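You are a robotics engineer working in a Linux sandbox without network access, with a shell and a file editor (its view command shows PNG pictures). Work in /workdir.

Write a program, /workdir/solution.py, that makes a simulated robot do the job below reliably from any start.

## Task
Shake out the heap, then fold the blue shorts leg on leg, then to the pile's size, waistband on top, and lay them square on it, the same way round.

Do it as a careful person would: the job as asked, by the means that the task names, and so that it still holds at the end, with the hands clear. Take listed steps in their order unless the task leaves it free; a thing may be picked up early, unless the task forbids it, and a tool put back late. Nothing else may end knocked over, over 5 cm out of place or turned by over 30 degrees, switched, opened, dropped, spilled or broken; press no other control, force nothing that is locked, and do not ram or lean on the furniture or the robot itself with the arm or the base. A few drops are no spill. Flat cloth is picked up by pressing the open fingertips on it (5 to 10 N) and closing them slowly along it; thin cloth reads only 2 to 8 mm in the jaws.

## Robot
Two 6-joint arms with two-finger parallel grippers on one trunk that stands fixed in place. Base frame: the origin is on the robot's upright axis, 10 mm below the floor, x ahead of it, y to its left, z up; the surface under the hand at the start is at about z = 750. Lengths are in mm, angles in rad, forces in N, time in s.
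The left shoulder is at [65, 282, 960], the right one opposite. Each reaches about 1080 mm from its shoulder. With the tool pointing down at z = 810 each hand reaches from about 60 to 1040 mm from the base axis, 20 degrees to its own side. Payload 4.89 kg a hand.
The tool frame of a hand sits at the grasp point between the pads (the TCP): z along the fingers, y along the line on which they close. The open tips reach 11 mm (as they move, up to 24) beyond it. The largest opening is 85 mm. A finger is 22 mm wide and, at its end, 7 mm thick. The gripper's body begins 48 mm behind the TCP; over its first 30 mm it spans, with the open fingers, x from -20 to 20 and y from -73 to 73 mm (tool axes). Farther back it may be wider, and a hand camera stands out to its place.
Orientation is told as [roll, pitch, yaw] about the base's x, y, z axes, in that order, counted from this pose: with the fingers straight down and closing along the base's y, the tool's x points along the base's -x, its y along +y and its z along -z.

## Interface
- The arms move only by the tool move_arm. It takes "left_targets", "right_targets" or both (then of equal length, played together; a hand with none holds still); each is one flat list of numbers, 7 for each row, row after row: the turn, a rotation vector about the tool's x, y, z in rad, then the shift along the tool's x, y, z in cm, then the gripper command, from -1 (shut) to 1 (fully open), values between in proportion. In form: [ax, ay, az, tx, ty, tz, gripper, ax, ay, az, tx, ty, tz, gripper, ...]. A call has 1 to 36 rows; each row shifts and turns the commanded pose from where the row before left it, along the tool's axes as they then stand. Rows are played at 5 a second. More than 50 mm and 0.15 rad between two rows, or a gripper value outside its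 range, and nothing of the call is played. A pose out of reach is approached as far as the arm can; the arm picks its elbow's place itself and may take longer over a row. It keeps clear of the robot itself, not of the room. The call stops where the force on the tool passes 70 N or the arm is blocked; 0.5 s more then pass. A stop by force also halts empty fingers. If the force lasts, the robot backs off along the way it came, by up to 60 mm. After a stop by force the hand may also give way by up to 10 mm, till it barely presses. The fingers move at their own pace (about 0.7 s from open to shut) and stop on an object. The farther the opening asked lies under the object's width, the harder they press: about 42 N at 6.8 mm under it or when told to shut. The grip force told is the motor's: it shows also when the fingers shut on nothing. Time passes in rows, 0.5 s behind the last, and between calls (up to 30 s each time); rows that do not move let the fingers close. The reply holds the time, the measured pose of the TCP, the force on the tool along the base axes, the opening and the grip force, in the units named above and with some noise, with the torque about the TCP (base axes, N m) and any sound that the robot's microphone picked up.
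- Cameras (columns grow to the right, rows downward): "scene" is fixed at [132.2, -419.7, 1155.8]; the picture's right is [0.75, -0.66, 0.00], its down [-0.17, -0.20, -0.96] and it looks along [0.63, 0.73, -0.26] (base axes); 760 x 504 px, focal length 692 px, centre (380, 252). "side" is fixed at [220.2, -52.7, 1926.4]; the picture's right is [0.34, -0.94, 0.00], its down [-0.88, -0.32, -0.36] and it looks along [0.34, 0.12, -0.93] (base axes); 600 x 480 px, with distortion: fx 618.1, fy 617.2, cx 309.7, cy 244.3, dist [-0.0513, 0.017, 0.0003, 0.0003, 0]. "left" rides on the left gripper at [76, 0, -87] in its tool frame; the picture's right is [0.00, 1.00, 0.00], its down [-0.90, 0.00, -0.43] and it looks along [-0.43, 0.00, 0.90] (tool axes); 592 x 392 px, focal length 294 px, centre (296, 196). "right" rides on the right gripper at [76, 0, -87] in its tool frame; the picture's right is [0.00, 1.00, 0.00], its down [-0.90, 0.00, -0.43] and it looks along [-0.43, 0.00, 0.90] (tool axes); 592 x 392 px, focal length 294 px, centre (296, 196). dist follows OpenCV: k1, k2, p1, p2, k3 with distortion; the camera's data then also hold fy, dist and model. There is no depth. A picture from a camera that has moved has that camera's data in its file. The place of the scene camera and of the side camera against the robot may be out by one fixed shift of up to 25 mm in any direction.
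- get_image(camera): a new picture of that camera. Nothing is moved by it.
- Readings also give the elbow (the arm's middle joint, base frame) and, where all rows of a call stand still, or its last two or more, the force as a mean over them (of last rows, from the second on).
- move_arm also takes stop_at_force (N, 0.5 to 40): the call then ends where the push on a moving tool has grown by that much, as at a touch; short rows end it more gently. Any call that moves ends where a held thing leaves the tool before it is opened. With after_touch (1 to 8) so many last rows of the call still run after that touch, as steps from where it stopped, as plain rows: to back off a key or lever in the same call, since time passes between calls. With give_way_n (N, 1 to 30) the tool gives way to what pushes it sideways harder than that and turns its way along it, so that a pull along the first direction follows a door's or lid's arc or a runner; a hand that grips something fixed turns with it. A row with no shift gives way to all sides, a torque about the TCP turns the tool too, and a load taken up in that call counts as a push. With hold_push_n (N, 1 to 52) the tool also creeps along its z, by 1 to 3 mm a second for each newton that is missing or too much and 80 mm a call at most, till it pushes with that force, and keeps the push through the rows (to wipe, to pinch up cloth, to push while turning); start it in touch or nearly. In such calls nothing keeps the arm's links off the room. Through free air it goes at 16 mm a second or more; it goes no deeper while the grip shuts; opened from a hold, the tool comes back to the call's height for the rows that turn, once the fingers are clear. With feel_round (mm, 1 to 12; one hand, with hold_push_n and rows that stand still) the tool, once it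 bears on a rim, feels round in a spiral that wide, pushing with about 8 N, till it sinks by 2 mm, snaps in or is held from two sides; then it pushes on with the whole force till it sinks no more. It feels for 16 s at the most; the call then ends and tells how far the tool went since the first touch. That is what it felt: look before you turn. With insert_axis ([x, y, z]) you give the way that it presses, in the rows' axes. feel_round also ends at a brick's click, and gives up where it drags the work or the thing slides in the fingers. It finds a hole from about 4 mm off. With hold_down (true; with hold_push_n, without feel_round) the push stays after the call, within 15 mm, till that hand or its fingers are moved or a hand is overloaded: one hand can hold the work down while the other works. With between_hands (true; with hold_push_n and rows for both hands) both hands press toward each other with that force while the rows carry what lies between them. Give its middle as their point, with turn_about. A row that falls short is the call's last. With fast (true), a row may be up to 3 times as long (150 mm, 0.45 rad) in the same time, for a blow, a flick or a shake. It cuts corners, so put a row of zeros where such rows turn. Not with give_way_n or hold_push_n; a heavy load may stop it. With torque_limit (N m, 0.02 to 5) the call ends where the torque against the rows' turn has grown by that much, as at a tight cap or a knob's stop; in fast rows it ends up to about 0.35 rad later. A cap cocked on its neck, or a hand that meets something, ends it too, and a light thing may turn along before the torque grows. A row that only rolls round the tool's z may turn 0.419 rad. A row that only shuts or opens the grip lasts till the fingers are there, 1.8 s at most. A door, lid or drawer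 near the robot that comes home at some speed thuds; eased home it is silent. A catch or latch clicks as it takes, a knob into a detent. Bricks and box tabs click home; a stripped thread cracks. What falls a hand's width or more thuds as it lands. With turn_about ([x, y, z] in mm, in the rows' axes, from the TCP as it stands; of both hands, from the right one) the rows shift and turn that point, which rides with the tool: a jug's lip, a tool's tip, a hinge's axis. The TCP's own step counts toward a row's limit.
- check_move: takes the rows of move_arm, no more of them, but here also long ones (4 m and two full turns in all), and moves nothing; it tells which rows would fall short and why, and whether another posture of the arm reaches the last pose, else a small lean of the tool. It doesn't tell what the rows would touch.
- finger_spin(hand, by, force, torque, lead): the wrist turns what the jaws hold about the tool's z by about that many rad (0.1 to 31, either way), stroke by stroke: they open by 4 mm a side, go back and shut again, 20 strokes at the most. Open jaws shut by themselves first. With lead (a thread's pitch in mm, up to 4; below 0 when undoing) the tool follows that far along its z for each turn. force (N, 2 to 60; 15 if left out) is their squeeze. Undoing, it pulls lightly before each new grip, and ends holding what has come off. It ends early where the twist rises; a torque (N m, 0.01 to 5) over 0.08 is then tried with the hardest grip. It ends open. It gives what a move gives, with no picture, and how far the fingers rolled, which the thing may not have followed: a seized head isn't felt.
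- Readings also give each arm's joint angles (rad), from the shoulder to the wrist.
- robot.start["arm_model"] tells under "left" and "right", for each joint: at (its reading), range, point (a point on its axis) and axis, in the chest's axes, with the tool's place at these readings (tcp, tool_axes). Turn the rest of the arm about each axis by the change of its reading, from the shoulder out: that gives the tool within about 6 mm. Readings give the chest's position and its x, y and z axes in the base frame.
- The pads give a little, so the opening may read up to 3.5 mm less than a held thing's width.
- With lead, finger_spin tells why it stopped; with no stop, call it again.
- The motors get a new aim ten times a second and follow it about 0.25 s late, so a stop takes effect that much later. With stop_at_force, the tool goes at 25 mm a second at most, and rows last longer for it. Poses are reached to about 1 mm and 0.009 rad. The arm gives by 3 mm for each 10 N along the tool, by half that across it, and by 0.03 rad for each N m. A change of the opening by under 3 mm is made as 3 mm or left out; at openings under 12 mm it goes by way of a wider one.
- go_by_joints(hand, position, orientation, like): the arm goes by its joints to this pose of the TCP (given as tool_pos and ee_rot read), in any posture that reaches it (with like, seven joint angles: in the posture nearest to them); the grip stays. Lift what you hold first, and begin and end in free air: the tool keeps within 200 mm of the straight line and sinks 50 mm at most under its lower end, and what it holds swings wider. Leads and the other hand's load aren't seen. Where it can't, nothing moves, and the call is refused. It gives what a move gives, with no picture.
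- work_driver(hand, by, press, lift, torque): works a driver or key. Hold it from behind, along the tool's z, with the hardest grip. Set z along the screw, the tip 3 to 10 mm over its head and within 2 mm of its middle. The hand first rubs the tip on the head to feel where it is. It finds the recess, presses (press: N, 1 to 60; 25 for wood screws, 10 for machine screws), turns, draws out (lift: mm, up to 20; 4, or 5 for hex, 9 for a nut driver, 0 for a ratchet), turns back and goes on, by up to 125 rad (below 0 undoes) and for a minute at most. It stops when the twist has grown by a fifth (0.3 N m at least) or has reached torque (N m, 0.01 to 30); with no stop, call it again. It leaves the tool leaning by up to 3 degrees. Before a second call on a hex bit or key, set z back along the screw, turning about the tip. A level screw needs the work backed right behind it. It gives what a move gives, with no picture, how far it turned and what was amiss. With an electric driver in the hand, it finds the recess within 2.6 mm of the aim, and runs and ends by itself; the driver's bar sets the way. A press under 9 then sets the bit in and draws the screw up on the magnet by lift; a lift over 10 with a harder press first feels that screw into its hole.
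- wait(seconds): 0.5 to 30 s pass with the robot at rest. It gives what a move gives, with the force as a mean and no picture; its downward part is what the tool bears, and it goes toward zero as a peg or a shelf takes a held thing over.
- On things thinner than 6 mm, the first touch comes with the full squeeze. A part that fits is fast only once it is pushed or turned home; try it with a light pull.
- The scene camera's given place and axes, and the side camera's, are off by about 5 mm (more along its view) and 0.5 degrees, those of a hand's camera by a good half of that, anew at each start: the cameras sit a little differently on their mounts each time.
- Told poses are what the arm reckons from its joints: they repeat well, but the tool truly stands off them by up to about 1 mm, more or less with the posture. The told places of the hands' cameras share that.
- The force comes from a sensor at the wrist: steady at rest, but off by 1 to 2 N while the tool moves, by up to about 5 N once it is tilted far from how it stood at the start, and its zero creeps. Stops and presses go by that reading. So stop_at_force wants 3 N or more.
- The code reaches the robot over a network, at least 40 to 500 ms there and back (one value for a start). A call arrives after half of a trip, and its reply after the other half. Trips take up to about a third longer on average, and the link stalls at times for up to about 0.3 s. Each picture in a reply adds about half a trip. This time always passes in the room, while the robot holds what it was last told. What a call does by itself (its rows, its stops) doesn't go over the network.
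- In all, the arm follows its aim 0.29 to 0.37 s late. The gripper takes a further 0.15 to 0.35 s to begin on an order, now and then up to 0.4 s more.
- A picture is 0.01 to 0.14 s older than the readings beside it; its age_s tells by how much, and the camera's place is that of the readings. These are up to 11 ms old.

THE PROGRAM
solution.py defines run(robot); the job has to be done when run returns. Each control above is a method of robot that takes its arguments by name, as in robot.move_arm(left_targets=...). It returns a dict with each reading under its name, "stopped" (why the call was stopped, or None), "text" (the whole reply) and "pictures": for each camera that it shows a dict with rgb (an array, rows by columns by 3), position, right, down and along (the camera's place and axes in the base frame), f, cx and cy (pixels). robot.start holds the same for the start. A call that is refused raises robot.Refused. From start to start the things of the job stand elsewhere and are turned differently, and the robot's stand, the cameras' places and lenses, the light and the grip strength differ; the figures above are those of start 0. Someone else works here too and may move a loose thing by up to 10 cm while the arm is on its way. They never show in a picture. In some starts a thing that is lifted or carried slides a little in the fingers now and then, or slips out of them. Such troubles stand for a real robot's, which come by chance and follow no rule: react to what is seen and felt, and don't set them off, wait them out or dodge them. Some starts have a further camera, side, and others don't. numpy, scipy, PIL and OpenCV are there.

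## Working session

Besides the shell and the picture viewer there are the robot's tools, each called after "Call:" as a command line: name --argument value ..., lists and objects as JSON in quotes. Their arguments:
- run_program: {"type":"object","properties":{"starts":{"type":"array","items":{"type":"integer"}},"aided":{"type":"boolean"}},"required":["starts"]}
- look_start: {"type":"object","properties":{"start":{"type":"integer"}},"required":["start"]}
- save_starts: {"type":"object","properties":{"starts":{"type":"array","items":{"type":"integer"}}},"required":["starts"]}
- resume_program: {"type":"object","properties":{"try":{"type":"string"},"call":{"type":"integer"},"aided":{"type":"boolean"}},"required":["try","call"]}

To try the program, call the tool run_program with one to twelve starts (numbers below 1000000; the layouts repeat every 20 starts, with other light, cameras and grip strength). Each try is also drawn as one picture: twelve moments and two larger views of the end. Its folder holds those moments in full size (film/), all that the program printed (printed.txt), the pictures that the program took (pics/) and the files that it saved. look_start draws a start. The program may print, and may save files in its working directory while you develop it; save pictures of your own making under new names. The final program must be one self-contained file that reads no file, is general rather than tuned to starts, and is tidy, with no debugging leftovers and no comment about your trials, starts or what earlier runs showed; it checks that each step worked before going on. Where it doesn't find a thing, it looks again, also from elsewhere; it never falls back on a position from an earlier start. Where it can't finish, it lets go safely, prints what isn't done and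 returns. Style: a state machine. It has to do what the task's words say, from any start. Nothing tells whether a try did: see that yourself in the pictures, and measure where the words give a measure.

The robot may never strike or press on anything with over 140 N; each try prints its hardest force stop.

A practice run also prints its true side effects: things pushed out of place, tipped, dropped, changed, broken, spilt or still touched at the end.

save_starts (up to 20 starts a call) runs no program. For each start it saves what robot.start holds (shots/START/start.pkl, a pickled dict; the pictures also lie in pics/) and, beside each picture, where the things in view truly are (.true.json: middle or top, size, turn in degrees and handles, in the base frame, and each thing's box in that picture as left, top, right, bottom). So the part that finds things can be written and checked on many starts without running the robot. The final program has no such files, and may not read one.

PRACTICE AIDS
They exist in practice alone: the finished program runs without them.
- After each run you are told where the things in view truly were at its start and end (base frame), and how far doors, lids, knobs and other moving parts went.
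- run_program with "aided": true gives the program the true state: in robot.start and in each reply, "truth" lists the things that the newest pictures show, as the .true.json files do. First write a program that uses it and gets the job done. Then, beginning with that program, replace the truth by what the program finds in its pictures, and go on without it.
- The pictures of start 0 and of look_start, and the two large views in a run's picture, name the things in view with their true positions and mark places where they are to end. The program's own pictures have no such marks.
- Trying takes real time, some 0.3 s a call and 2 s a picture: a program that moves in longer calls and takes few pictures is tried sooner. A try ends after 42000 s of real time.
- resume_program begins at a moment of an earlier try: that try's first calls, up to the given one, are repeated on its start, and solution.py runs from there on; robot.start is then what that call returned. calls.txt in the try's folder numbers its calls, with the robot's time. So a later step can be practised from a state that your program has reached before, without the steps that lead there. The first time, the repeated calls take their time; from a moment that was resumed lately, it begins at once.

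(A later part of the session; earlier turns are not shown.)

View /workdir/v/a.png

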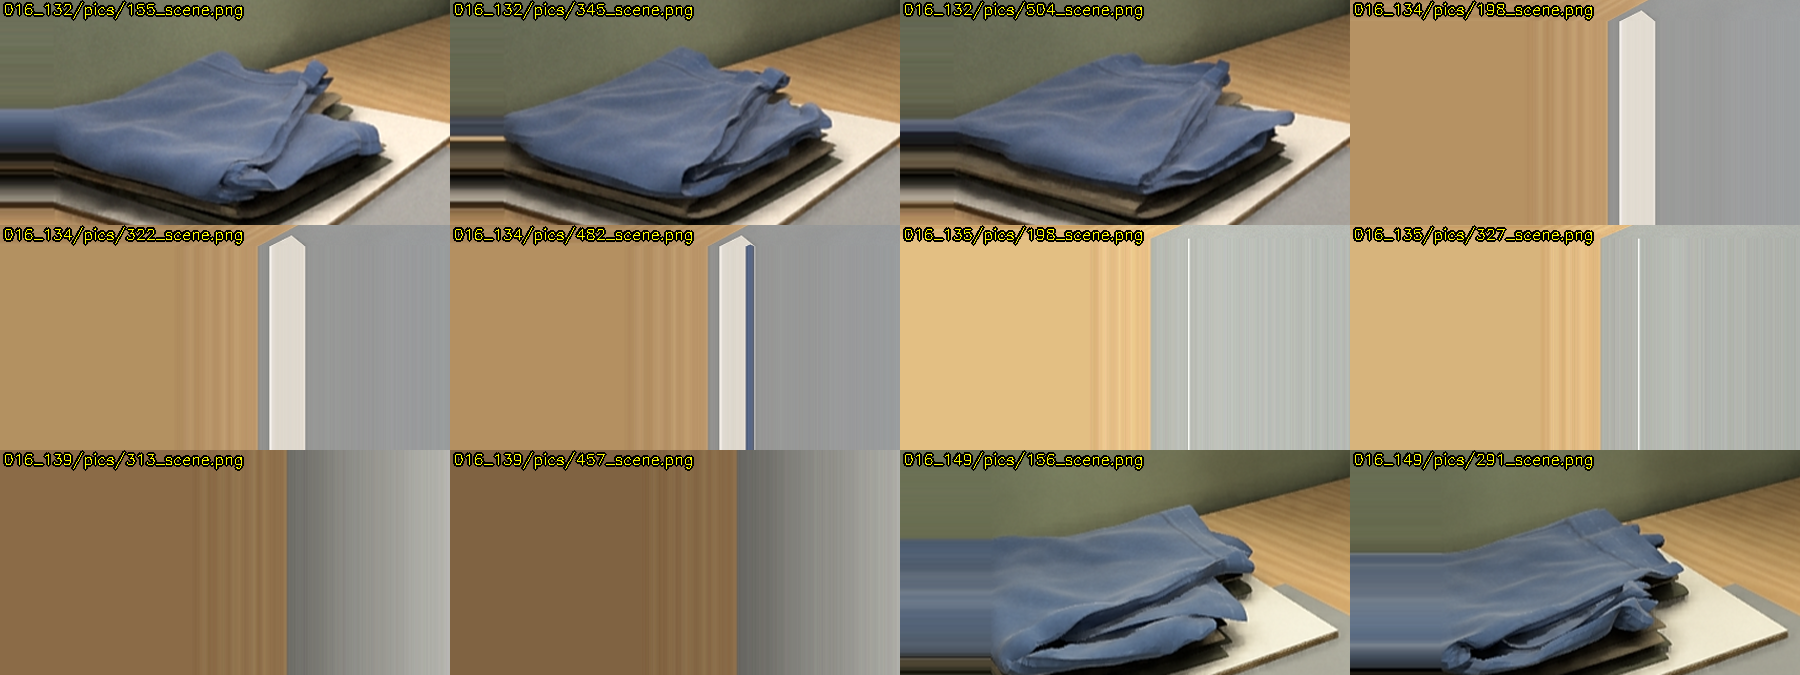

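```bash
cd /workdir; ls; ls dev dev/p; wc -l dev/p/*.py; cat dev/mk.sh; cat dev/ed.py; cat dev/p/10_head.py dev/p/20_room.py
```

```text
dev
pics
runs
shots
solution.py
start0
v
dev:
base0.py
brief.py
e1.py
e2.py
e3.py
e4.py
e5.py
e6.py
ed.py
fake.py
flats.py
grips.py
halves.py
hemlooks.pkl
hook.py
kin_test.py
lay.py
layouts.pkl
lib.py
looks.py
mk.sh
mont.py
p
p_010
p_012
p_013
p_014
p_016
packs.py
room0.py
room1.py
rooms.pkl
rooms.py
seq.py
t1.py
t10.py
t11.py
t12.py
t13.py
t14.py
t15.py
t16.py
t17.py
t18.py
t19.py
t2.py
t20.py
t21.py
t22.py
t23.py
t24.py
t25.py
t26.py
t27.py
t28.py
t29.py
t3.py
t4.py
t5.py
t6.py
t7.py
t8.py
t9.py
tint.py
vis.py
zoom.py

dev/p:
10_head.py
20_room.py
30_arms.py
40_see.py
45_shape.py
50_hands.py
60_job.py
70_run.py
   54 dev/p/10_head.py
  148 dev/p/20_room.py
  114 dev/p/30_arms.py
  158 dev/p/40_see.py
  127 dev/p/45_shape.py
  203 dev/p/50_hands.py
  460 dev/p/60_job.py
    2 dev/p/70_run.py
 1266 total
cd /workdir; cat dev/p/*.py dev/hook.py $(for e in "$@"; do echo dev/$e.py; done) > solution.py
def edit(f,*pairs):
    s=open(f).read()
    for a,b in pairs:
        assert s.count(a)==1,(f,a,s.count(a)); s=s.replace(a,b)
    open(f,'w').write(s)
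"""Shake out a heap of blue shorts, fold them like the pile and lay them on it.

Lengths are in mm, angles in rad, forces in N.  Places are in the robot's base
frame, except (u, v): the depth from the table's front edge and the distance
from its left end.  A hand's pose is [x, y, z, yaw, side lean, forward lean], where
(x, y, z) is the point at which the fingertips meet.
"""
import contextlib
import enum
import itertools

import cv2
import numpy as np
from scipy import ndimage, optimize
from scipy.spatial.transform import Rotation

HANDS = ("left", "right")
SIDE = {"left": 1.0, "right": -1.0}
OTHER = {"left": "right", "right": "left"}
UP = np.array([0.0, 0.0, 1.0])


class Trouble(Exception):
    """A step did not go as it should."""


def unit(v):
    return v / np.maximum(np.linalg.norm(v, axis=-1, keepdims=True), 1e-9)


def heading(angle):
    return np.array([np.cos(angle), np.sin(angle)])


def bearing(v):
    return np.arctan2(v[..., 1], v[..., 0])


def left_of(v):
    return np.stack([-v[..., 1], v[..., 0]], -1)


def turned(v, angle):
    return np.cos(angle) * v + np.sin(angle) * left_of(v)


def wrap(angle):
    return (angle + np.pi) % (2 * np.pi) - np.pi


def distance(a, b):
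    return np.linalg.norm(np.asarray(a)[..., :2] - np.asarray(b)[..., :2], axis=-1)


# ------------------------------------------------------------ room and arms

class Room:
    """The alcove, placed by the table's front left corner, turn and height."""

    DEPTH = 800
    # Fixed furniture as (lowest, highest) corners in (u, v, height over the table).
    SHELF = ((440, -500, 580), (1500, 2000, 2000))
    LETTER_BOXES = ((-110, 1155, 190), (475, 2000, 2000))

    def __init__(self, corner, yaw, z):
        self.corner, self.yaw, self.z = np.asarray(corner, float), yaw, z
        self.axes = np.array([heading(yaw), -left_of(heading(yaw))])

    def uv(self, xy):
        return (np.asarray(xy)[..., :2] - self.corner) @ self.axes.T

    def xy(self, u, v):
        return self.corner + np.stack([u, v], -1) @ self.axes

    def clearance(self, points):
        """How far points are from the walls, the shelf and the letter boxes."""
        p = np.concatenate([self.uv(points), points[..., 2:] - self.z], -1)
        gaps = [p[..., 1], self.DEPTH - p[..., 0]]
        for low, high in (self.SHELF, self.LETTER_BOXES):
            out = np.maximum(low - p, p - high)
            gaps.append(np.linalg.norm(np.maximum(out, 0), axis=-1) + np.minimum(out.max(-1), 0))
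        return np.min(gaps, 0)


TOOL_DOWN = np.diag([-1.0, 1.0, -1.0])
TIP = 24.0
# Balls round the hand as (x, y, z, radius) in the tool's frame.
HAND_BALLS = np.array([
    [0, 0, -255, 45], [0, 0, -205, 42], [0, 0, -160, 42], [0, 0, -115, 42], [76, 0, -92, 27],
    [-45, 0, -100, 24], [0, 36, -60, 30], [0, -36, -60, 30], [0, 20, -8, 24], [0, -20, -8, 24]], float)
# Balls along the upper arm, elbow, forearm, wrist motor and two wrist links: how many, how big.
LINK_BALLS = ((6, 56), (2, 60), (7, 44), (1, 44), (4, 44), (2, 44))
RADII = np.concatenate([np.full(n, r) for n, r in LINK_BALLS] + [HAND_BALLS[:, 3]])
# The robot keeps the other arm farther from an upper arm than from the rest.
GUARDED = RADII + 16 * (np.arange(len(RADII)) < LINK_BALLS[0][0])
UPPER_ARM, FOREARM, WRIST_OFFSET, WRIST_LINK, HAND_LENGTH = 425.0, 392.0, 134.0, 100.0, 242.0


def tool_axes(poses):
    """The tool's axes, as columns, at any array of poses."""
    flat = poses.reshape(-1, 6)
    lean = Rotation.from_rotvec(np.c_[flat[:, 4:], np.zeros(len(flat))])
    turn = Rotation.from_rotvec(flat[:, 3:4] * UP)
    return ((turn * lean).as_matrix() @ TOOL_DOWN).reshape(poses.shape[:-1] + (3, 3))


def grasp_point(poses):
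    return poses[..., :3] - TIP * tool_axes(poses)[..., 2]


def arm_base(hand):
    return np.array([60.0, 420.0 * SIDE[hand], 960.0])


def arm_shape(hand, poses):
    """The centres of the arm's balls, elbow up, and how far the poses overtax its joints."""
    axes, base = tool_axes(poses), arm_base(hand)
    along = axes[..., 2]
    wrist3 = poses[..., :3] - (HAND_LENGTH + TIP) * along
    radius = distance(wrist3, base)
    swing = bearing(wrist3 - base) + SIDE[hand] * np.arcsin(WRIST_OFFSET / np.maximum(radius, 140))
    out = np.stack([np.cos(swing), np.sin(swing), 0 * swing], -1)
    inward = SIDE[hand] * np.cross(out, UP)
    wrist2 = wrist3 - WRIST_LINK * SIDE[hand] * unit(np.cross(inward, along))
    wrist1 = wrist2 - WRIST_OFFSET * inward
    ahead, above = ((wrist1 - base) * out).sum(-1), wrist1[..., 2] - base[2]
    span = np.hypot(ahead, above)
    bend = (UPPER_ARM ** 2 + span ** 2 - FOREARM ** 2) / (2 * UPPER_ARM * span)
    rise = (np.arctan2(above, ahead) + np.arccos(np.clip(bend, -1, 1)))[..., None]
    elbow = base + UPPER_ARM * (np.cos(rise) * out + np.sin(rise) * UP)
    chain = [base + 138 * inward, elbow + 142 * inward, elbow + 12 * inward,
             wrist1 - 10 * inward, wrist1 - 42 * inward, wrist2, wrist3]
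    balls = [a + (b - a) * i / n
             for a, b, (n, _) in zip(chain, chain[1:], LINK_BALLS) for i in range(n)]
    in_hand = poses[..., None, :3] + (HAND_BALLS[:, :3] - TIP * UP) @ np.swapaxes(axes, -1, -2)
    strain = np.stack([span - 780, 185 - span, 225 - radius,
                       300 * (np.abs((inward * along).sum(-1)) - 0.85),
                       150 * (np.abs(poses[..., 3] - swing) - 2.7)], -1)
    return np.concatenate([np.stack(balls, -2), in_hand], -2), strain


def ball_gaps(a, b, radii_a, radii_b):
    square = (a * a).sum(-1)[..., None] + (b * b).sum(-1)[..., None, :] - 2 * a @ np.swapaxes(b, -1, -2)
    return (np.sqrt(np.maximum(square, 0)) - radii_b).min(-1) - radii_a


def crowding(room, poses):
    """By how much pairs of poses (..., 2, 6) cut into each safety margin."""
    balls, parts = [], []
    for i, hand in enumerate(HANDS):
        own, strain = arm_shape(hand, poses[..., i, :])
        balls.append(own)
        parts += [strain, 28 + RADII - room.clearance(own),
                  room.z + 45 + RADII[:-4] - own[..., :-4, 2],
                  30 - ball_gaps(own[..., -7:, :], own[..., :13, :], RADII[-7:], RADII[:13])]
    parts.append(36 - ball_gaps(*balls, GUARDED, GUARDED))
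    return np.maximum(np.concatenate(parts, -1), 0)


TOLERATED = 13
PER_UNIT = np.array([1, 1, 1, 200, 200, 200.0])
MAX_BEND = np.array([400, 400, 400, 1.0, 1.35, 1.35])


def ease(room, poses, free):
    """Bend a path (rows, 2, 6) in its free entries till the arms have room.

    Returns the path and the deepest cut into a margin that is left.
    """
    free = np.broadcast_to(free, poses.shape)
    worst = crowding(room, poses).max()
    if worst < 2 or not free.any():
        return poses, worst
    entries = np.argwhere(free.any(0))
    nudges = np.zeros((len(entries) + 1, 1, 2, 6))
    nudges[np.arange(len(entries)) + 1, 0, entries[:, 0], entries[:, 1]] = 0.05

    def bend_of(x):
        bend = np.zeros(poses.shape)
        bend[free] = x
        return bend

    def cost(x):
        bend = bend_of(x)
        cuts = (crowding(room, poses + (bend + nudges) / PER_UNIT) ** 2).sum(-1)
        steps = np.diff(bend, axis=0)
        slope = 0.01 * bend
        slope[1:] += 0.3 * steps
        slope[:-1] -= 0.3 * steps
        slope[:, entries[:, 0], entries[:, 1]] += (cuts[1:] - cuts[0]).T / 0.05
        return cuts[0].sum() + 0.005 * (bend ** 2).sum() + 0.15 * (steps ** 2).sum(), slope[free]

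    high = np.broadcast_to(MAX_BEND * PER_UNIT, poses.shape)
    low = -high
    low[..., 2] = np.minimum(room.z + 130 - poses[..., 2], 0)
    found = optimize.minimize(cost, np.zeros(free.sum()), jac=True, method="L-BFGS-B",
                              bounds=np.c_[low[free], high[free]],
                              options={"maxiter": 40, "ftol": 1e-3})
    poses = poses + bend_of(found.x) / PER_UNIT
    return poses, crowding(room, poses).max()
```

```bash
cd /workdir; cat dev/p/30_arms.py
```

```text
OPEN = 85.0
LEANS = np.array([0, 0, 0, 0, 1, 1], bool)


def tip_rise(opening):
    """How far the fingertips draw back as they open."""
    return 13.0 * (opening / OPEN) ** 2.3


def glide(keys, step, turn=0.12, ramp=2):
    """Rows through key poses, gathering speed over the first rows and easing out at the end."""
    keys = np.asarray(keys, float)
    change = np.diff(keys, axis=0)
    rows = np.maximum(np.linalg.norm(change[..., :3], axis=-1) / step,
                      np.linalg.norm(change[..., 3:], axis=-1) / turn).max(-1)
    at = np.r_[0, np.cumsum(rows + 1e-6)]
    pace = np.minimum(np.arange(1, at[-1] + ramp + 1) / ramp, 1)
    pace = np.r_[pace[:np.searchsorted(np.cumsum(pace), at[-1] - 0.5) + 1], 0.5]
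    wanted = np.cumsum(pace) * at[-1] / pace.sum()
    columns = [np.interp(wanted, at, c) for c in keys.reshape(len(keys), -1).T]
    return np.array(columns).T.reshape(-1, 2, 6)


class Arms:
    """Moves both arms along absolute paths and keeps their latest readings."""

    def __init__(self, robot):
        self.robot, self.reading, self.room = robot, robot.start, None
        self.pose = np.array([self.measured(hand) for hand in HANDS])
        self.grip = np.array([0.0 if self.reading[hand + "_finger_force"] > 5
                              else min(self.opening(i), OPEN) for i, hand in enumerate(HANDS)])

    def measured(self, hand):
        place = np.array(self.reading[hand + "_tool_pos"], float)
        turn = Rotation.from_euler("xyz", self.reading[hand + "_ee_rot"])
        swing = -SIDE[hand] * self.reading[hand + "_joint angles"][0]
        yaw = swing + wrap(2 * np.arctan2(*turn.as_quat()[2:]) - swing)
        return np.r_[place - TIP * turn.apply(UP), yaw, (Rotation.from_rotvec(-yaw * UP) * turn).as_rotvec()[:2]]

    def opening(self, i):
        return self.reading[HANDS[i] + "_opening"]

    @property
    def shut(self):
        """The hands that were told to hold on."""
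        return [i for i in (0, 1) if self.grip[i] == 0]

    def force(self, i):
        return np.array(self.reading[HANDS[i] + "_contact_force"], float)

    def play(self, path, grips=None, hands=None, **options):
        """Run rows of poses and openings; returns why the robot stopped, if it did."""
        grips = np.broadcast_to(self.grip if grips is None else grips, (len(path), 2))
        pressing = "hold_push_n" in options
        if hands is None:
            hands = [i for i in (0, 1) if np.abs(path[:, i] - self.pose[i]).max() > 1e-3
                     or np.abs(grips[:, i] - self.grip[i]).max() > 0.5] or [0, 1]
        for first in range(0, len(path), 36):
            poses = np.concatenate([self.pose[None], path[first:first + 36]])
            openings, targets = grips[first:first + 36], {}
            for i in hands:
                turns = Rotation.from_matrix(tool_axes(poses[:, i]))
                back = turns[:-1].inv()
                rows = np.c_[(back * turns[1:]).as_rotvec(),
                             back.apply(np.diff(grasp_point(poses[:, i]), axis=0)) / 10,
                             2 * openings[:, i] / OPEN - 1]
                targets[HANDS[i] + "_targets"] = rows.ravel().tolist()
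                if (np.linalg.norm(rows[:, :6].reshape(-1, 2, 3), axis=-1) > (0.148, 4.95)).any():
                    options["fast"] = True
            self.reading = self.robot.move_arm(**targets, **options)
            stopped = self.reading["stopped"]
            self.pose, self.grip = poses[-1].copy(), openings[-1].astype(float)
            for i in hands:
                there = self.measured(HANDS[i])
                off = np.abs((there - self.pose[i]) * PER_UNIT).max() - np.linalg.norm(self.force(i))
                if off > 30 and not (stopped or pressing):
                    stopped = "an arm fell short of its goal"
                if stopped or pressing or off > 3:
                    self.pose[i] = there - np.r_[0.25 * self.force(i), 0, 0, 0]
            if stopped:
                return stopped
        return None

    def route(self, goal):
        """A path of the empty hands to a pair of poses, bent round what is in the way."""
        best = None
        for lift in ((0, 0), (0, 150), (150, 0)):
            middle = (self.pose + goal) / 2
            middle[:, 2] += np.where(self.grip > 0, lift, 0)
            path = np.concatenate([self.pose[None], glide([self.pose, middle, goal], 65, 0.2)])
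            free = np.ones(path.shape, bool)
            free[:, self.shut] = LEANS
            free[[0, -1]] = False
            path, _ = ease(self.room, path, free)
            path = glide(path, 75, 0.24)
            worst = crowding(self.room, glide(path, 25, 0.08)).max()
            if best is None or worst < best[1]:
                best = path, worst
            if worst < TOLERATED:
                break
        return best

    def travel(self, goal, grips=None):
        path, worst = self.route(goal)
        if worst > TOLERATED + 8:
            raise Trouble("there is no clear way for the arms")
        stopped = self.play(path, grips)
        if stopped:
            raise Trouble(stopped)

    def still(self, rows):
        return np.repeat(self.pose[None], rows, 0)
```

```bash
cd /workdir; cat dev/p/40_see.py dev/p/45_shape.py
```

```text
# ------------------------------------------------------------------- seeing

CELL = 2.0
GRID_ORIGIN = np.array([140.0, -760.0])
GRID = GRID_ORIGIN + CELL * np.stack(np.mgrid[:480, :750], -1)
# What the open fingers hide from the hand's own camera: boxes in the tool's frame.
FINGER_BOXES = (((-16, 16), (37, 62), (-35, 15)), ((-22, 24), (28, 80), (-75, -26)),
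                ((-22, 24), (0, 30), (-75, -50)))


def cell_of(xy):
    return np.clip((np.asarray(xy)[..., :2] - GRID_ORIGIN) / CELL, 0, np.array(GRID.shape[:2]) - 1)


def sample(field, xy):
    """The values of a map of the table at any places."""
    return ndimage.map_coordinates(np.asarray(field, np.float32),
                                   np.moveaxis(cell_of(xy), -1, 0), order=1)


def disc(radius):
    size = 2 * int(round(radius / CELL)) + 1
    return cv2.getStructuringElement(cv2.MORPH_ELLIPSE, (size, size))


def morph(mask, operation, radius):
    return cv2.morphologyEx(mask.astype(np.uint8), operation, disc(radius)) > 0


def largest(mask):
    labels, count = ndimage.label(mask)
    return labels == 1 + np.argmax(np.bincount(labels.ravel())[1:]) if count else mask


def signed_distance(mask):
    """How far each cell lies outside a region; negative inside."""
    inside, outside = (cv2.distanceTransform(m.astype(np.uint8), cv2.DIST_L2, 0) for m in (mask, ~mask))
    return CELL * np.where(mask, 0.5 - inside, outside - 0.5)


def outline(mask):
    """A region's border as places CELL apart, anticlockwise."""
    contours, _ = cv2.findContours(mask.astype(np.uint8), cv2.RETR_EXTERNAL, cv2.CHAIN_APPROX_NONE)
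    ring = GRID_ORIGIN + CELL * max(contours, key=len)[:, 0, ::-1]
    ring = ndimage.gaussian_filter1d(ring, 1.0, axis=0, mode="wrap")
    if cv2.contourArea(ring.astype(np.float32), True) < 0:
        ring = ring[::-1]
    return along_line(np.r_[ring, ring[:1]], CELL)


def along_line(points, spacing):
    at = np.r_[0, np.cumsum(distance(points[1:], points[:-1]))]
    return np.stack([np.interp(np.arange(0, at[-1], spacing), at, c) for c in points.T], -1)


class View:
    """A picture of a hand's camera, with the parts that the robot hides."""

    def __init__(self, picture, hand, poses):
        self.origin = np.array(picture["position"], float)
        self.axes = np.array([picture[k] for k in ("right", "down", "along")], float)
        self.f, self.centre = picture["f"], np.array([picture["cx"], picture["cy"]]) - 0.5
        self.rgb = np.asarray(picture["rgb"], np.float32)
        self.clear = np.ones(self.rgb.shape[:2], np.uint8)
        i = HANDS.index(hand)
        for box, side in itertools.product(FINGER_BOXES, (1, -1)):
            corners = np.array(list(itertools.product(*box))) * (1, side, 1)
            pixels = self.project(grasp_point(poses[i]) + corners @ tool_axes(poses[i]).T)
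            cv2.fillConvexPoly(self.clear, cv2.convexHull(pixels.astype(np.int32)), 0)
        for ball, radius in zip(arm_shape(OTHER[hand], poses[1 - i])[0], RADII):
            offset = ball - self.origin
            depth, away = offset @ self.axes[2], np.linalg.norm(offset)
            if depth > 0.45 * away:
                cv2.circle(self.clear, self.project(ball).astype(int).tolist(),
                           int(self.f * (radius + 15) * away / depth ** 2), 0, -1)

    def project(self, points):
        local = (points - self.origin) @ self.axes.T
        return self.centre + self.f * local[..., :2] / np.maximum(local[..., 2:], 1.0)

    def plan(self, z, image=None):
        """The picture, or another of its size, laid on the level z of the table's map."""
        pixels = self.project(np.dstack([GRID, np.full(GRID.shape[:2], z)])).astype(np.float32)
        return cv2.remap(self.rgb if image is None else image.astype(np.float32),
                         np.clip(pixels, -9, 9999), None, cv2.INTER_LINEAR)

    def shows(self, z):
        return self.plan(z, self.clear) > 0.99

    def tint(self, blur=0.7):
        """Log ratios red over green and green over blue."""
        return -np.diff(np.log(cv2.GaussianBlur(self.rgb, (0, 0), blur) + 4), axis=-1)

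    def blue(self):
        """Where the picture shows the blue cloth, judged against its own bluest parts."""
        blueness = -self.tint().sum(-1)
        seen = blueness[self.clear > 0]
        cloth = np.median(seen[seen > np.percentile(seen, 99.5) - 0.22])
        return blueness > (cloth - 0.24 if cloth > 0.25 else 0.4)


def find_room(views, z):
    """Place the alcove by the front edge and the left end of the wooden top."""
    slopes, count = 0, 0
    for view in views:
        warmth = view.plan(z, view.rgb[..., 0] - view.rgb[..., 2])
        shown = morph(view.shows(z), cv2.MORPH_ERODE, 8)
        slopes = slopes + shown * np.array([ndimage.gaussian_filter(warmth, 2, order=order)
                                            for order in ((1, 0), (0, 1))])
        count = count + shown
    rise, fall = np.clip(slopes / np.maximum(count, 1) * [[[1]], [[-1]]], 0, 4)
    fronts, ends = np.arange(160, 400, 2.0), np.arange(420, 735, 2.0)
    best = None
    for yaw in np.arange(-0.3, 0.3, 0.004):
        ahead, left = heading(yaw), left_of(heading(yaw))
        front = sample(rise, fronts[:, None, None] * ahead + np.arange(-400, 450, 15)[:, None] * left)
        end = sample(fall, ends[:, None, None] * left + np.arange(290, 1000, 12)[:, None] * ahead)
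        front, end = front.mean(1), end.mean(1)
        if best is None or front.max() + end.max() > best[0] + best[1]:
            best = front.max(), end.max(), fronts[front.argmax()] * ahead + ends[end.argmax()] * left, yaw
    if min(best[:2]) < 0.8:
        raise Trouble("the table's edges are not to be seen")
    return Room(best[2], best[3], z)


def cloth_region(views, z):
    """Where every view that shows a place shows blue cloth there."""
    shown = np.array([view.shows(z) for view in views])
    blue = np.array([view.plan(z, view.blue()) > 0.5 for view in views])
    region = (blue | ~shown).all(0) & shown.any(0)
    return largest(morph(morph(region, cv2.MORPH_CLOSE, 2), cv2.MORPH_OPEN, 4))


def bends(ring, arm=45):
    """For each point of an outline, its inner angle and the direction outward."""
    k = int(arm / CELL)
    before, after = unit(np.roll(ring, k, 0) - ring), unit(np.roll(ring, -k, 0) - ring)
    return (bearing(before) - bearing(after)) % (2 * np.pi), left_of(unit(before - after))


def creasing(views, z, area):
    """How much fine light and shade an area of cloth shows, in percent of its brightness."""
    energy = count = 0
    for view in views:
        brightness = np.log(view.plan(z).sum(-1) + 10)
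        detail = cv2.GaussianBlur(brightness, (0, 0), 1.5) - cv2.GaussianBlur(brightness, (0, 0), 3.5)
        inner = morph(area & view.shows(z), cv2.MORPH_ERODE, 24)
        energy, count = energy + (detail[inner] ** 2).sum(), count + inner.sum()
    return 100 * np.sqrt(energy / max(count, 1))


def changed(before, after, z, area):
    """The share of an area that differs between two views from about the same place."""
    old, new = (np.log(cv2.GaussianBlur(view.plan(z), (0, 0), 2).sum(-1) + 10) for view in (before, after))
    change = (new - old)[area & before.shows(z) & after.shows(z)]
    return np.mean(np.abs(change - np.median(change)) > 0.2)


# ------------------------------------------------------- the shorts' pattern

# Half of the flat shorts as (down from the waist, out from the middle).
HALF = np.array([[0, 0], [0, 185], [45, 190], [115, 223], [165, 245], [215, 258], [315, 277],
                 [468, 301], [465, 47], [305, 18], [282, 0]], float)
WHOLE = np.r_[HALF, HALF[-2:0:-1] * (1, -1)]
WAIST, LENGTH, HEM = HALF[1, 1], *HALF.max(0)
# A folded pair seen from above: the waist lies on the legs, which show at one side.
PACKET = np.array([[0, 0], [0, 188], [40, 192], [72, 210], [72, 288], [86, 308], [180, 295],
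                   [240, 283], [267, 268], [267, 0]], float)
# Where one leg, the halved and the folded shorts show neither seams nor edges.
LEG_CORE = np.array([[45, 40], [45, 340], [470, 340], [470, 70]], float)
HALF_CORE = np.array([[55, -20], [55, 330], [470, 330], [470, 68], [200, -20]], float)
PACKET_CORE = np.array([[50, 10], [50, 175], [215, 235], [215, 10]], float)


class Frame:
    """Where a pattern lies: its origin, and the direction from the hems to the waist."""

    def __init__(self, x, y, angle):
        self.origin, self.angle = np.array([x, y]), angle
        self.up = heading(angle)
        self.right = -left_of(self.up)

    def at(self, points):
        return self.origin + np.asarray(points) @ [-self.up, self.right]

    def own(self, xy):
        return (xy - self.origin) @ np.transpose([-self.up, self.right])


def filled(polygon):
    mask = np.zeros(GRID.shape[:2], np.uint8)
    return cv2.fillPoly(mask, [np.round(cell_of(polygon))[:, ::-1].astype(np.int32)], 1) > 0


def fit_pattern(pattern, region, angles):
    """Lay a pattern on a region: its frame and the share of its border that agrees."""
    border = along_line(np.r_[pattern, pattern[:1]], 10)
    gap = signed_distance(region)
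    middle = Frame(*GRID[240, 375], 0)
    centre = middle.own(GRID[filled(middle.at(pattern))].mean(0))
    best = None
    for angle in angles:
        x = np.r_[GRID[region].mean(0) - Frame(0, 0, angle).at(centre), angle]
        for slack in (25, 6):
            found = optimize.least_squares(lambda p: sample(gap, Frame(*p).at(border)), x, loss="cauchy",
                                           f_scale=slack, x_scale=(1, 1, 0.004), max_nfev=25,
                                           jac=lambda p: np.transpose([
                                               (sample(gap, Frame(*p + step).at(border))
                                                - sample(gap, Frame(*p - step).at(border))) / (2 * step.sum())
                                               for step in np.diag([2, 2, 0.008])]))
            x = found.x
        share = np.mean(np.exp(-(found.fun / 15) ** 2))
        if best is None or share > best[1]:
            best = Frame(*x), share
    return best


def find_waistband(ring, region):
    """The left and right end of a straight edge with the seat of the shorts behind it, or None."""
    if region.sum() * CELL ** 2 < 0.57 * cv2.contourArea(WHOLE.astype(np.float32)):
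        return None
    angle, _ = bends(ring, 35)
    corners = np.flatnonzero((angle == ndimage.minimum_filter1d(angle, 25, mode="wrap")) & (angle < 2.65))
    seat = np.stack(np.mgrid[30:190:10, -140:141:10], -1)
    best = None, np.inf
    for i, j in itertools.permutations(corners, 2):
        right, left = ring[i], ring[j]
        length = distance(left, right)
        if not 2 * WAIST - 85 < length < 2 * WAIST + 25:
            continue
        frame = Frame(*(left + right) / 2, bearing(right - left) + np.pi / 2)
        bow = np.abs(frame.own(np.roll(ring, -i, 0)[:(j - i) % len(ring)])[:, 0]).max()
        crotch = 30 + np.argmin(sample(region, frame.at(np.c_[30:500, np.zeros(470)])))
        if bow < 32 and sample(region, frame.at(seat)).mean() > 0.96 and 200 < crotch < 400:
            best = min(best, ((left, right), angle[i] + angle[j] - length / 100), key=lambda pair: pair[1])
    return best[0]


def find_hems(ring, tail_side):
    """The ends of both legs of shorts that were spread by a diagonal, or None."""
    tail = ring[np.argmax(ring @ tail_side)]
    far = ring[np.argmax(distance(ring, tail))]
    if distance(tail, far) < 490:
        return None
    return (tail, far) if left_of(far - tail) @ (ring.mean(0) - tail) < 0 else (far, tail)


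def dark_packets(brightness, shown):
    """For each quarter of a turn, where a dark PACKET fits the edges in a map best."""
    slopes = [(np.clip(ndimage.gaussian_filter(brightness, 1.5, order=order), -0.12, 0.12)
               * morph(shown, cv2.MORPH_ERODE, 8))[::2, ::2] for order in ((1, 0), (0, 1))]
    cells, patch = GRID[::2, ::2].reshape(-1, 2), np.s_[:281:2, :281:2]
    middle, found = GRID[patch].mean((0, 1)), []
    for angle in np.linspace(-0.25 * np.pi, 1.75 * np.pi, 96, endpoint=False):
        corner = -Frame(0, 0, angle).at(PACKET.max(0) / 2)
        shape = filled(Frame(*middle + corner, angle).at(PACKET))[patch].astype(np.float32)
        score = sum(cv2.filter2D(slope, -1, -ndimage.gaussian_filter(shape, 1.2, order=order))
                    for slope, order in zip(slopes, ((1, 0), (0, 1))))
        score *= cv2.filter2D(shown[::2, ::2].astype(np.float32), -1, shape) ** 2
        found.append((score.max(), *cells[score.argmax()] + corner, angle))
    return [Frame(*max(found[k:k + 24])[1:]) for k in range(0, 96, 24)]


def find_pile(view, room, z):
    """The frame of the pile's top garment, whose surface is at the level z."""
    brightness = np.log(view.plan(z)[..., 0] + 4)
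    colour = np.dstack([brightness / 0.2, view.plan(z, view.tint()) / 0.065])
    u, v = np.moveaxis(room.uv(GRID), -1, 0)
    shown = view.shows(z) & (u > -5) & (u < room.DEPTH) & (v > 30)
    shown &= ~morph(view.plan(z, view.blue()) > 0.5, cv2.MORPH_DILATE, 8)
    best = None, 0.7
    for frame in dark_packets(brightness, shown):
        rough = filled(frame.at(PACKET))
        core = (morph(rough, cv2.MORPH_ERODE, 16) & shown).astype(np.float32)
        own = (cv2.GaussianBlur(colour * core[..., None], (0, 0), 12)
               / (cv2.GaussianBlur(core, (0, 0), 12)[..., None] + 1e-6))
        alike = (np.abs(colour - own).max(-1) < 1) & morph(rough, cv2.MORPH_DILATE, 30) & shown
        region = largest(morph(morph(alike, cv2.MORPH_OPEN, 4) | (core > 0), cv2.MORPH_CLOSE, 8))
        if region.any():
            best = max(best, fit_pattern(PACKET, region, [frame.angle]), key=lambda fit: fit[1])
    if best[0] is None:
        raise Trouble("the pile is not to be seen")
    return best[0]
```

```bash
cd /workdir; cat dev/p/50_hands.py
```

```text
# ----------------------------------------------------------- handling cloth

LOOKOUT = np.array([[420, 170, 1355, 0, 0, 0.05], [420, -170, 1355, 0, 0, 0.05]], float)
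PARKED = np.array([[330, 260, 1180, 0, 0, 0], [330, -280, 1180, 0, 0, 0]], float)
PRESS, HOLD = 8.0, 18.0
FREE_AREA = ((330, 640), (400, 780))


def waypoint(xy, height, across, lean=(0, 0)):
    """A place and height over the table, the line the jaws close on, and whither the wrist leans."""
    return np.r_[xy[:2], height, bearing(across), lean]


def by_any_hands(*tracks):
    return [dict(zip(hands, tracks)) for hands in itertools.permutations((0, 1), len(tracks))]


class Handler(Arms):
    """Looks at the table, and pinches, carries, strokes and lets go of cloth."""

    def views(self, hands=HANDS):
        poses = np.array([self.measured(hand) for hand in HANDS])
        return [View(self.robot.get_image(camera=hand)["pictures"][hand], hand, poses) for hand in hands]

    def look(self, poses, cameras=HANDS):
        """Take the empty hands to these poses and look with their cameras."""
        empty = self.grip > 0
        goal = ease(self.room, np.where(empty[:, None], poses, self.pose)[None], empty[:, None])[0][0]
        if np.abs((goal - self.pose) * PER_UNIT).max() > 5 or self.grip[empty].min() < OPEN - 2:
            self.travel(goal, OPEN * empty)
        return self.views([hand for hand, free in zip(HANDS, empty) if free and hand in cameras])

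    def touch(self, i, xy, above):
        """The height of what lies at a place, felt from so far above the table."""
        goal, idle = self.pose.copy(), np.arange(2)[:, None] != i
        goal[i] = [*xy, self.room.z + above, 0, 0, 0]
        goal = ease(self.room, goal[None], idle | LEANS & (np.arange(6) == 5))[0][0]
        self.travel(goal, (OPEN, OPEN))
        low = goal.copy()
        low[i, 2] -= above + 45
        if not self.play(glide([goal, low], 4), stop_at_force=4):
            raise Trouble("nothing was felt under the hand")
        self.play(self.still(2), hands=[i])
        z = self.measured(HANDS[i])[2] + tip_rise(OPEN)
        self.play(glide([self.pose, goal], 40))
        return z

    def where(self, i):
        """A hand's present pose as a waypoint."""
        return waypoint(self.pose[i], self.pose[i, 2] - self.room.z, left_of(heading(self.pose[i, 3])))

    def plan(self, *choices):
        """Find the easiest way of the first choice that the arms have room for.

        A choice is a list of ways, and a way gives some hands a track of waypoints that begins
        on the cloth.  Returns those hands and the key poses of both arms.
        """
        for ways in choices:
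            rated = [self.rate(way, flips) for way in ways
                     for flips in itertools.product(*[(0,) if i in self.shut else (0, np.pi) for i in way])]
            effort, hands, keys = min(rated, key=lambda rating: rating[0])
            if effort < np.inf:
                return hands, keys
        raise Trouble("the arms have no room for the move")

    def rate(self, way, flips):
        """The effort, hands and key poses of a way, with the hands turned about or not."""
        hands = list(way)
        keys = np.tile(PARKED, (len(way[hands[0]]), 1, 1))
        free = np.ones(keys.shape, bool)
        for i, flip in zip(hands, flips):
            keys[:, i] = self.poses_along(i, np.array(way[i]), flip)
            free[:, i], free[0, i, 4] = LEANS, i in self.shut
        keys[0, self.shut] = self.pose[self.shut]
        eased, worst = ease(self.room, keys, free)
        bend = np.abs(eased - keys)[:, hands, 4:]
        if worst > TOLERATED or np.abs(eased[0, [i for i in hands if i not in self.shut], 5]).max(initial=0) > 0.85:
            return np.inf, hands, eased
        twist = 0.2 * np.ptp(keys[:, :, 3], axis=0).max() + 0.05 * (keys[[0, -1], :, 3] ** 2).sum()
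        return worst / 10 + bend[0].max() + bend.max() + twist, hands, eased

    def poses_along(self, i, track, flip):
        yaw = np.unwrap(track[:, 3]) - np.pi / 2 + flip
        own, wanted = ((yaw[0], self.pose[i, 3]) if i in self.shut
                       else (yaw.mean(), bearing(track[:, :3] - arm_base(HANDS[i])).mean()))
        yaw += wanted + wrap(own - wanted) - own
        lean = [left_of(turned(way, -angle)) for angle, way in zip(yaw, track[:, 4:])]
        return np.c_[track[:, :2], track[:, 2] + self.room.z, yaw, lean]

    def set_down(self, hands, stance, width, hover=90):
        """Bring the fingertips, opened so wide, down on the places of a stance."""
        low = stance.copy()
        low[hands, :3] += tip_rise(width) * tool_axes(stance[hands])[..., 2]
        low[hands, 2] += 11 * np.abs(np.sin(stance[hands, 5]))
        high, free, grips = low.copy(), np.ones((2, 6), bool), self.grip.copy()
        high[hands, 2] += hover
        free[hands + self.shut], grips[hands] = LEANS, width
        self.travel(ease(self.room, high[None], free)[0][0], grips)
        goal = self.pose.copy()
        goal[hands] = low[hands]
        near = goal + (self.pose - goal) * 20 / hover
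        self.play(np.r_[glide([self.pose, near], 45), glide([near, goal], 20)], hands=hands)

    def pinch(self, hands, stance, width, hover=90, press=PRESS):
        """Press the fingertips on the cloth and close them along it."""
        self.set_down(hands, stance, width, hover)
        shares = np.array([1, 1, 0.75, 0.5, 0.25, 0])
        grips = np.tile(self.grip, (len(shares), 1))
        grips[:, hands] *= shares[:, None]
        self.play(self.still(len(shares)), grips, hands, hold_push_n=press)
        self.check_hold("the pinch caught no cloth")

    def holding(self):
        return [i for i in self.shut if self.opening(i) > 0.8]

    def check_hold(self, fault="the cloth slipped out of the fingers"):
        if self.holding() != self.shut:
            raise Trouble(fault)

    def move(self, hands, keys, step=48, turn=0.14, ramp=2, **options):
        """Take hands through key poses; they lean, and an idle arm gives way, as needed."""
        path = np.concatenate([self.pose[None], glide([self.pose, *keys], step, turn, ramp)])
        free = np.ones(path.shape, bool)
        free[:, hands + self.shut] = LEANS
        free[0] = False
        path, worst = ease(self.room, path, free)
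        if worst > max(TOLERATED + 8, crowding(self.room, self.pose).max() + 2):
            raise Trouble("the arms have no room to go on")
        return self.play(path[1:], **options)

    def carry(self, keys, *pace, **options):
        stopped = self.move([], keys, *pace, **options)
        self.check_hold()
        if stopped and "stop_at_force" not in options:
            raise Trouble(stopped)

    def shake(self, stroke=80, times=2):
        drop = np.zeros((2, 6))
        drop[self.shut, 2] = -stroke
        self.play(self.pose + np.array([1, 1, 0, 0] * times)[:, None, None] * drop, fast=True)
        self.check_hold()

    def stretch(self, most):
        """Part the hands till the cloth between them is taut; returns their span."""
        goal, span = self.pose.copy(), distance(*self.pose)
        goal[:, :2] += (goal - goal[::-1])[:, :2] * max(most / span - 1, 0) / 2
        self.carry([goal], 8, stop_at_force=3.5)
        return distance(*self.pose)

    def let_go(self, hands, width=40.0, away=(0.0, 0.0), rise=90):
        """Open the jaws, draw them off the cloth by a level step, and rise."""
        grips, off = self.grip.copy(), self.pose.copy()
        grips[hands] = width
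        self.play(self.still(1), grips)
        off[hands, :2] += away
        up = np.zeros((2, 6))
        up[hands, 2] = rise
        try:
            self.move(hands, [off, off + up], 30)
        except Trouble:
            self.move(hands, [self.pose + up / 2], 30)

    def gather(self):
        """Bring two hands that hold the cloth together, so that it hangs slack."""
        goal = self.pose.copy()
        goal[:, :2] += (goal - goal[::-1])[:, :2] * min(220 / distance(*goal) - 1, 0) / 2
        self.carry([goal], 30)

    def put_down(self):
        """Lower what the hands hold onto the free part of the table, and let go of it."""
        hands, low = self.shut, self.pose.copy()
        if self.holding() and low[hands, 2].max() > self.room.z + 100:
            middle = low[hands, :2].mean(0)
            low[hands, :2] += self.room.xy(*np.clip(self.room.uv(middle), *FREE_AREA)) - middle
            over = low.copy()
            over[hands, 2], low[hands, 2] = np.minimum(low[hands, 2], self.room.z + 380), self.room.z + 70
            with contextlib.suppress(Trouble):
                self.move([], [over, low], 40)
        if hands:
            self.let_go(hands, 60, rise=70 * (self.pose[hands, 2] < self.room.z + 150))

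    def slide(self, lines, level, width, press=2, **options):
        """Rest the fingertips of one hand on the start of each line and draw them along it.

        A hand whose line has no length holds the cloth down meanwhile.
        """
        hands, keys = self.plan([{i: [waypoint(place, level + 9, across) for place in line]
                                  for (i, line), across in zip(way.items(), jaws)}
                                 for way in by_any_hands(*lines)
                                 for jaws in itertools.product(self.room.axes, repeat=len(lines))])
        self.set_down(hands, keys[0], width, 70)
        resting = [i for i, line in zip(hands, lines) if not distance(*line)]
        moving = [i for i in hands if i not in resting]
        if resting:
            self.play(self.still(4), hands=resting, hold_push_n=HOLD, hold_down=bool(moving))
        if moving:
            self.play(self.still(4), hands=moving, hold_push_n=press)
            path = self.still(2)
            path[:, moving] += (keys - keys[0])[:, moving]
            self.play(glide(path, 15), hands=moving, hold_push_n=press, **options)
        clear = self.pose.copy()
        clear[hands, 2] += 70
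        self.move(hands, [clear])
```

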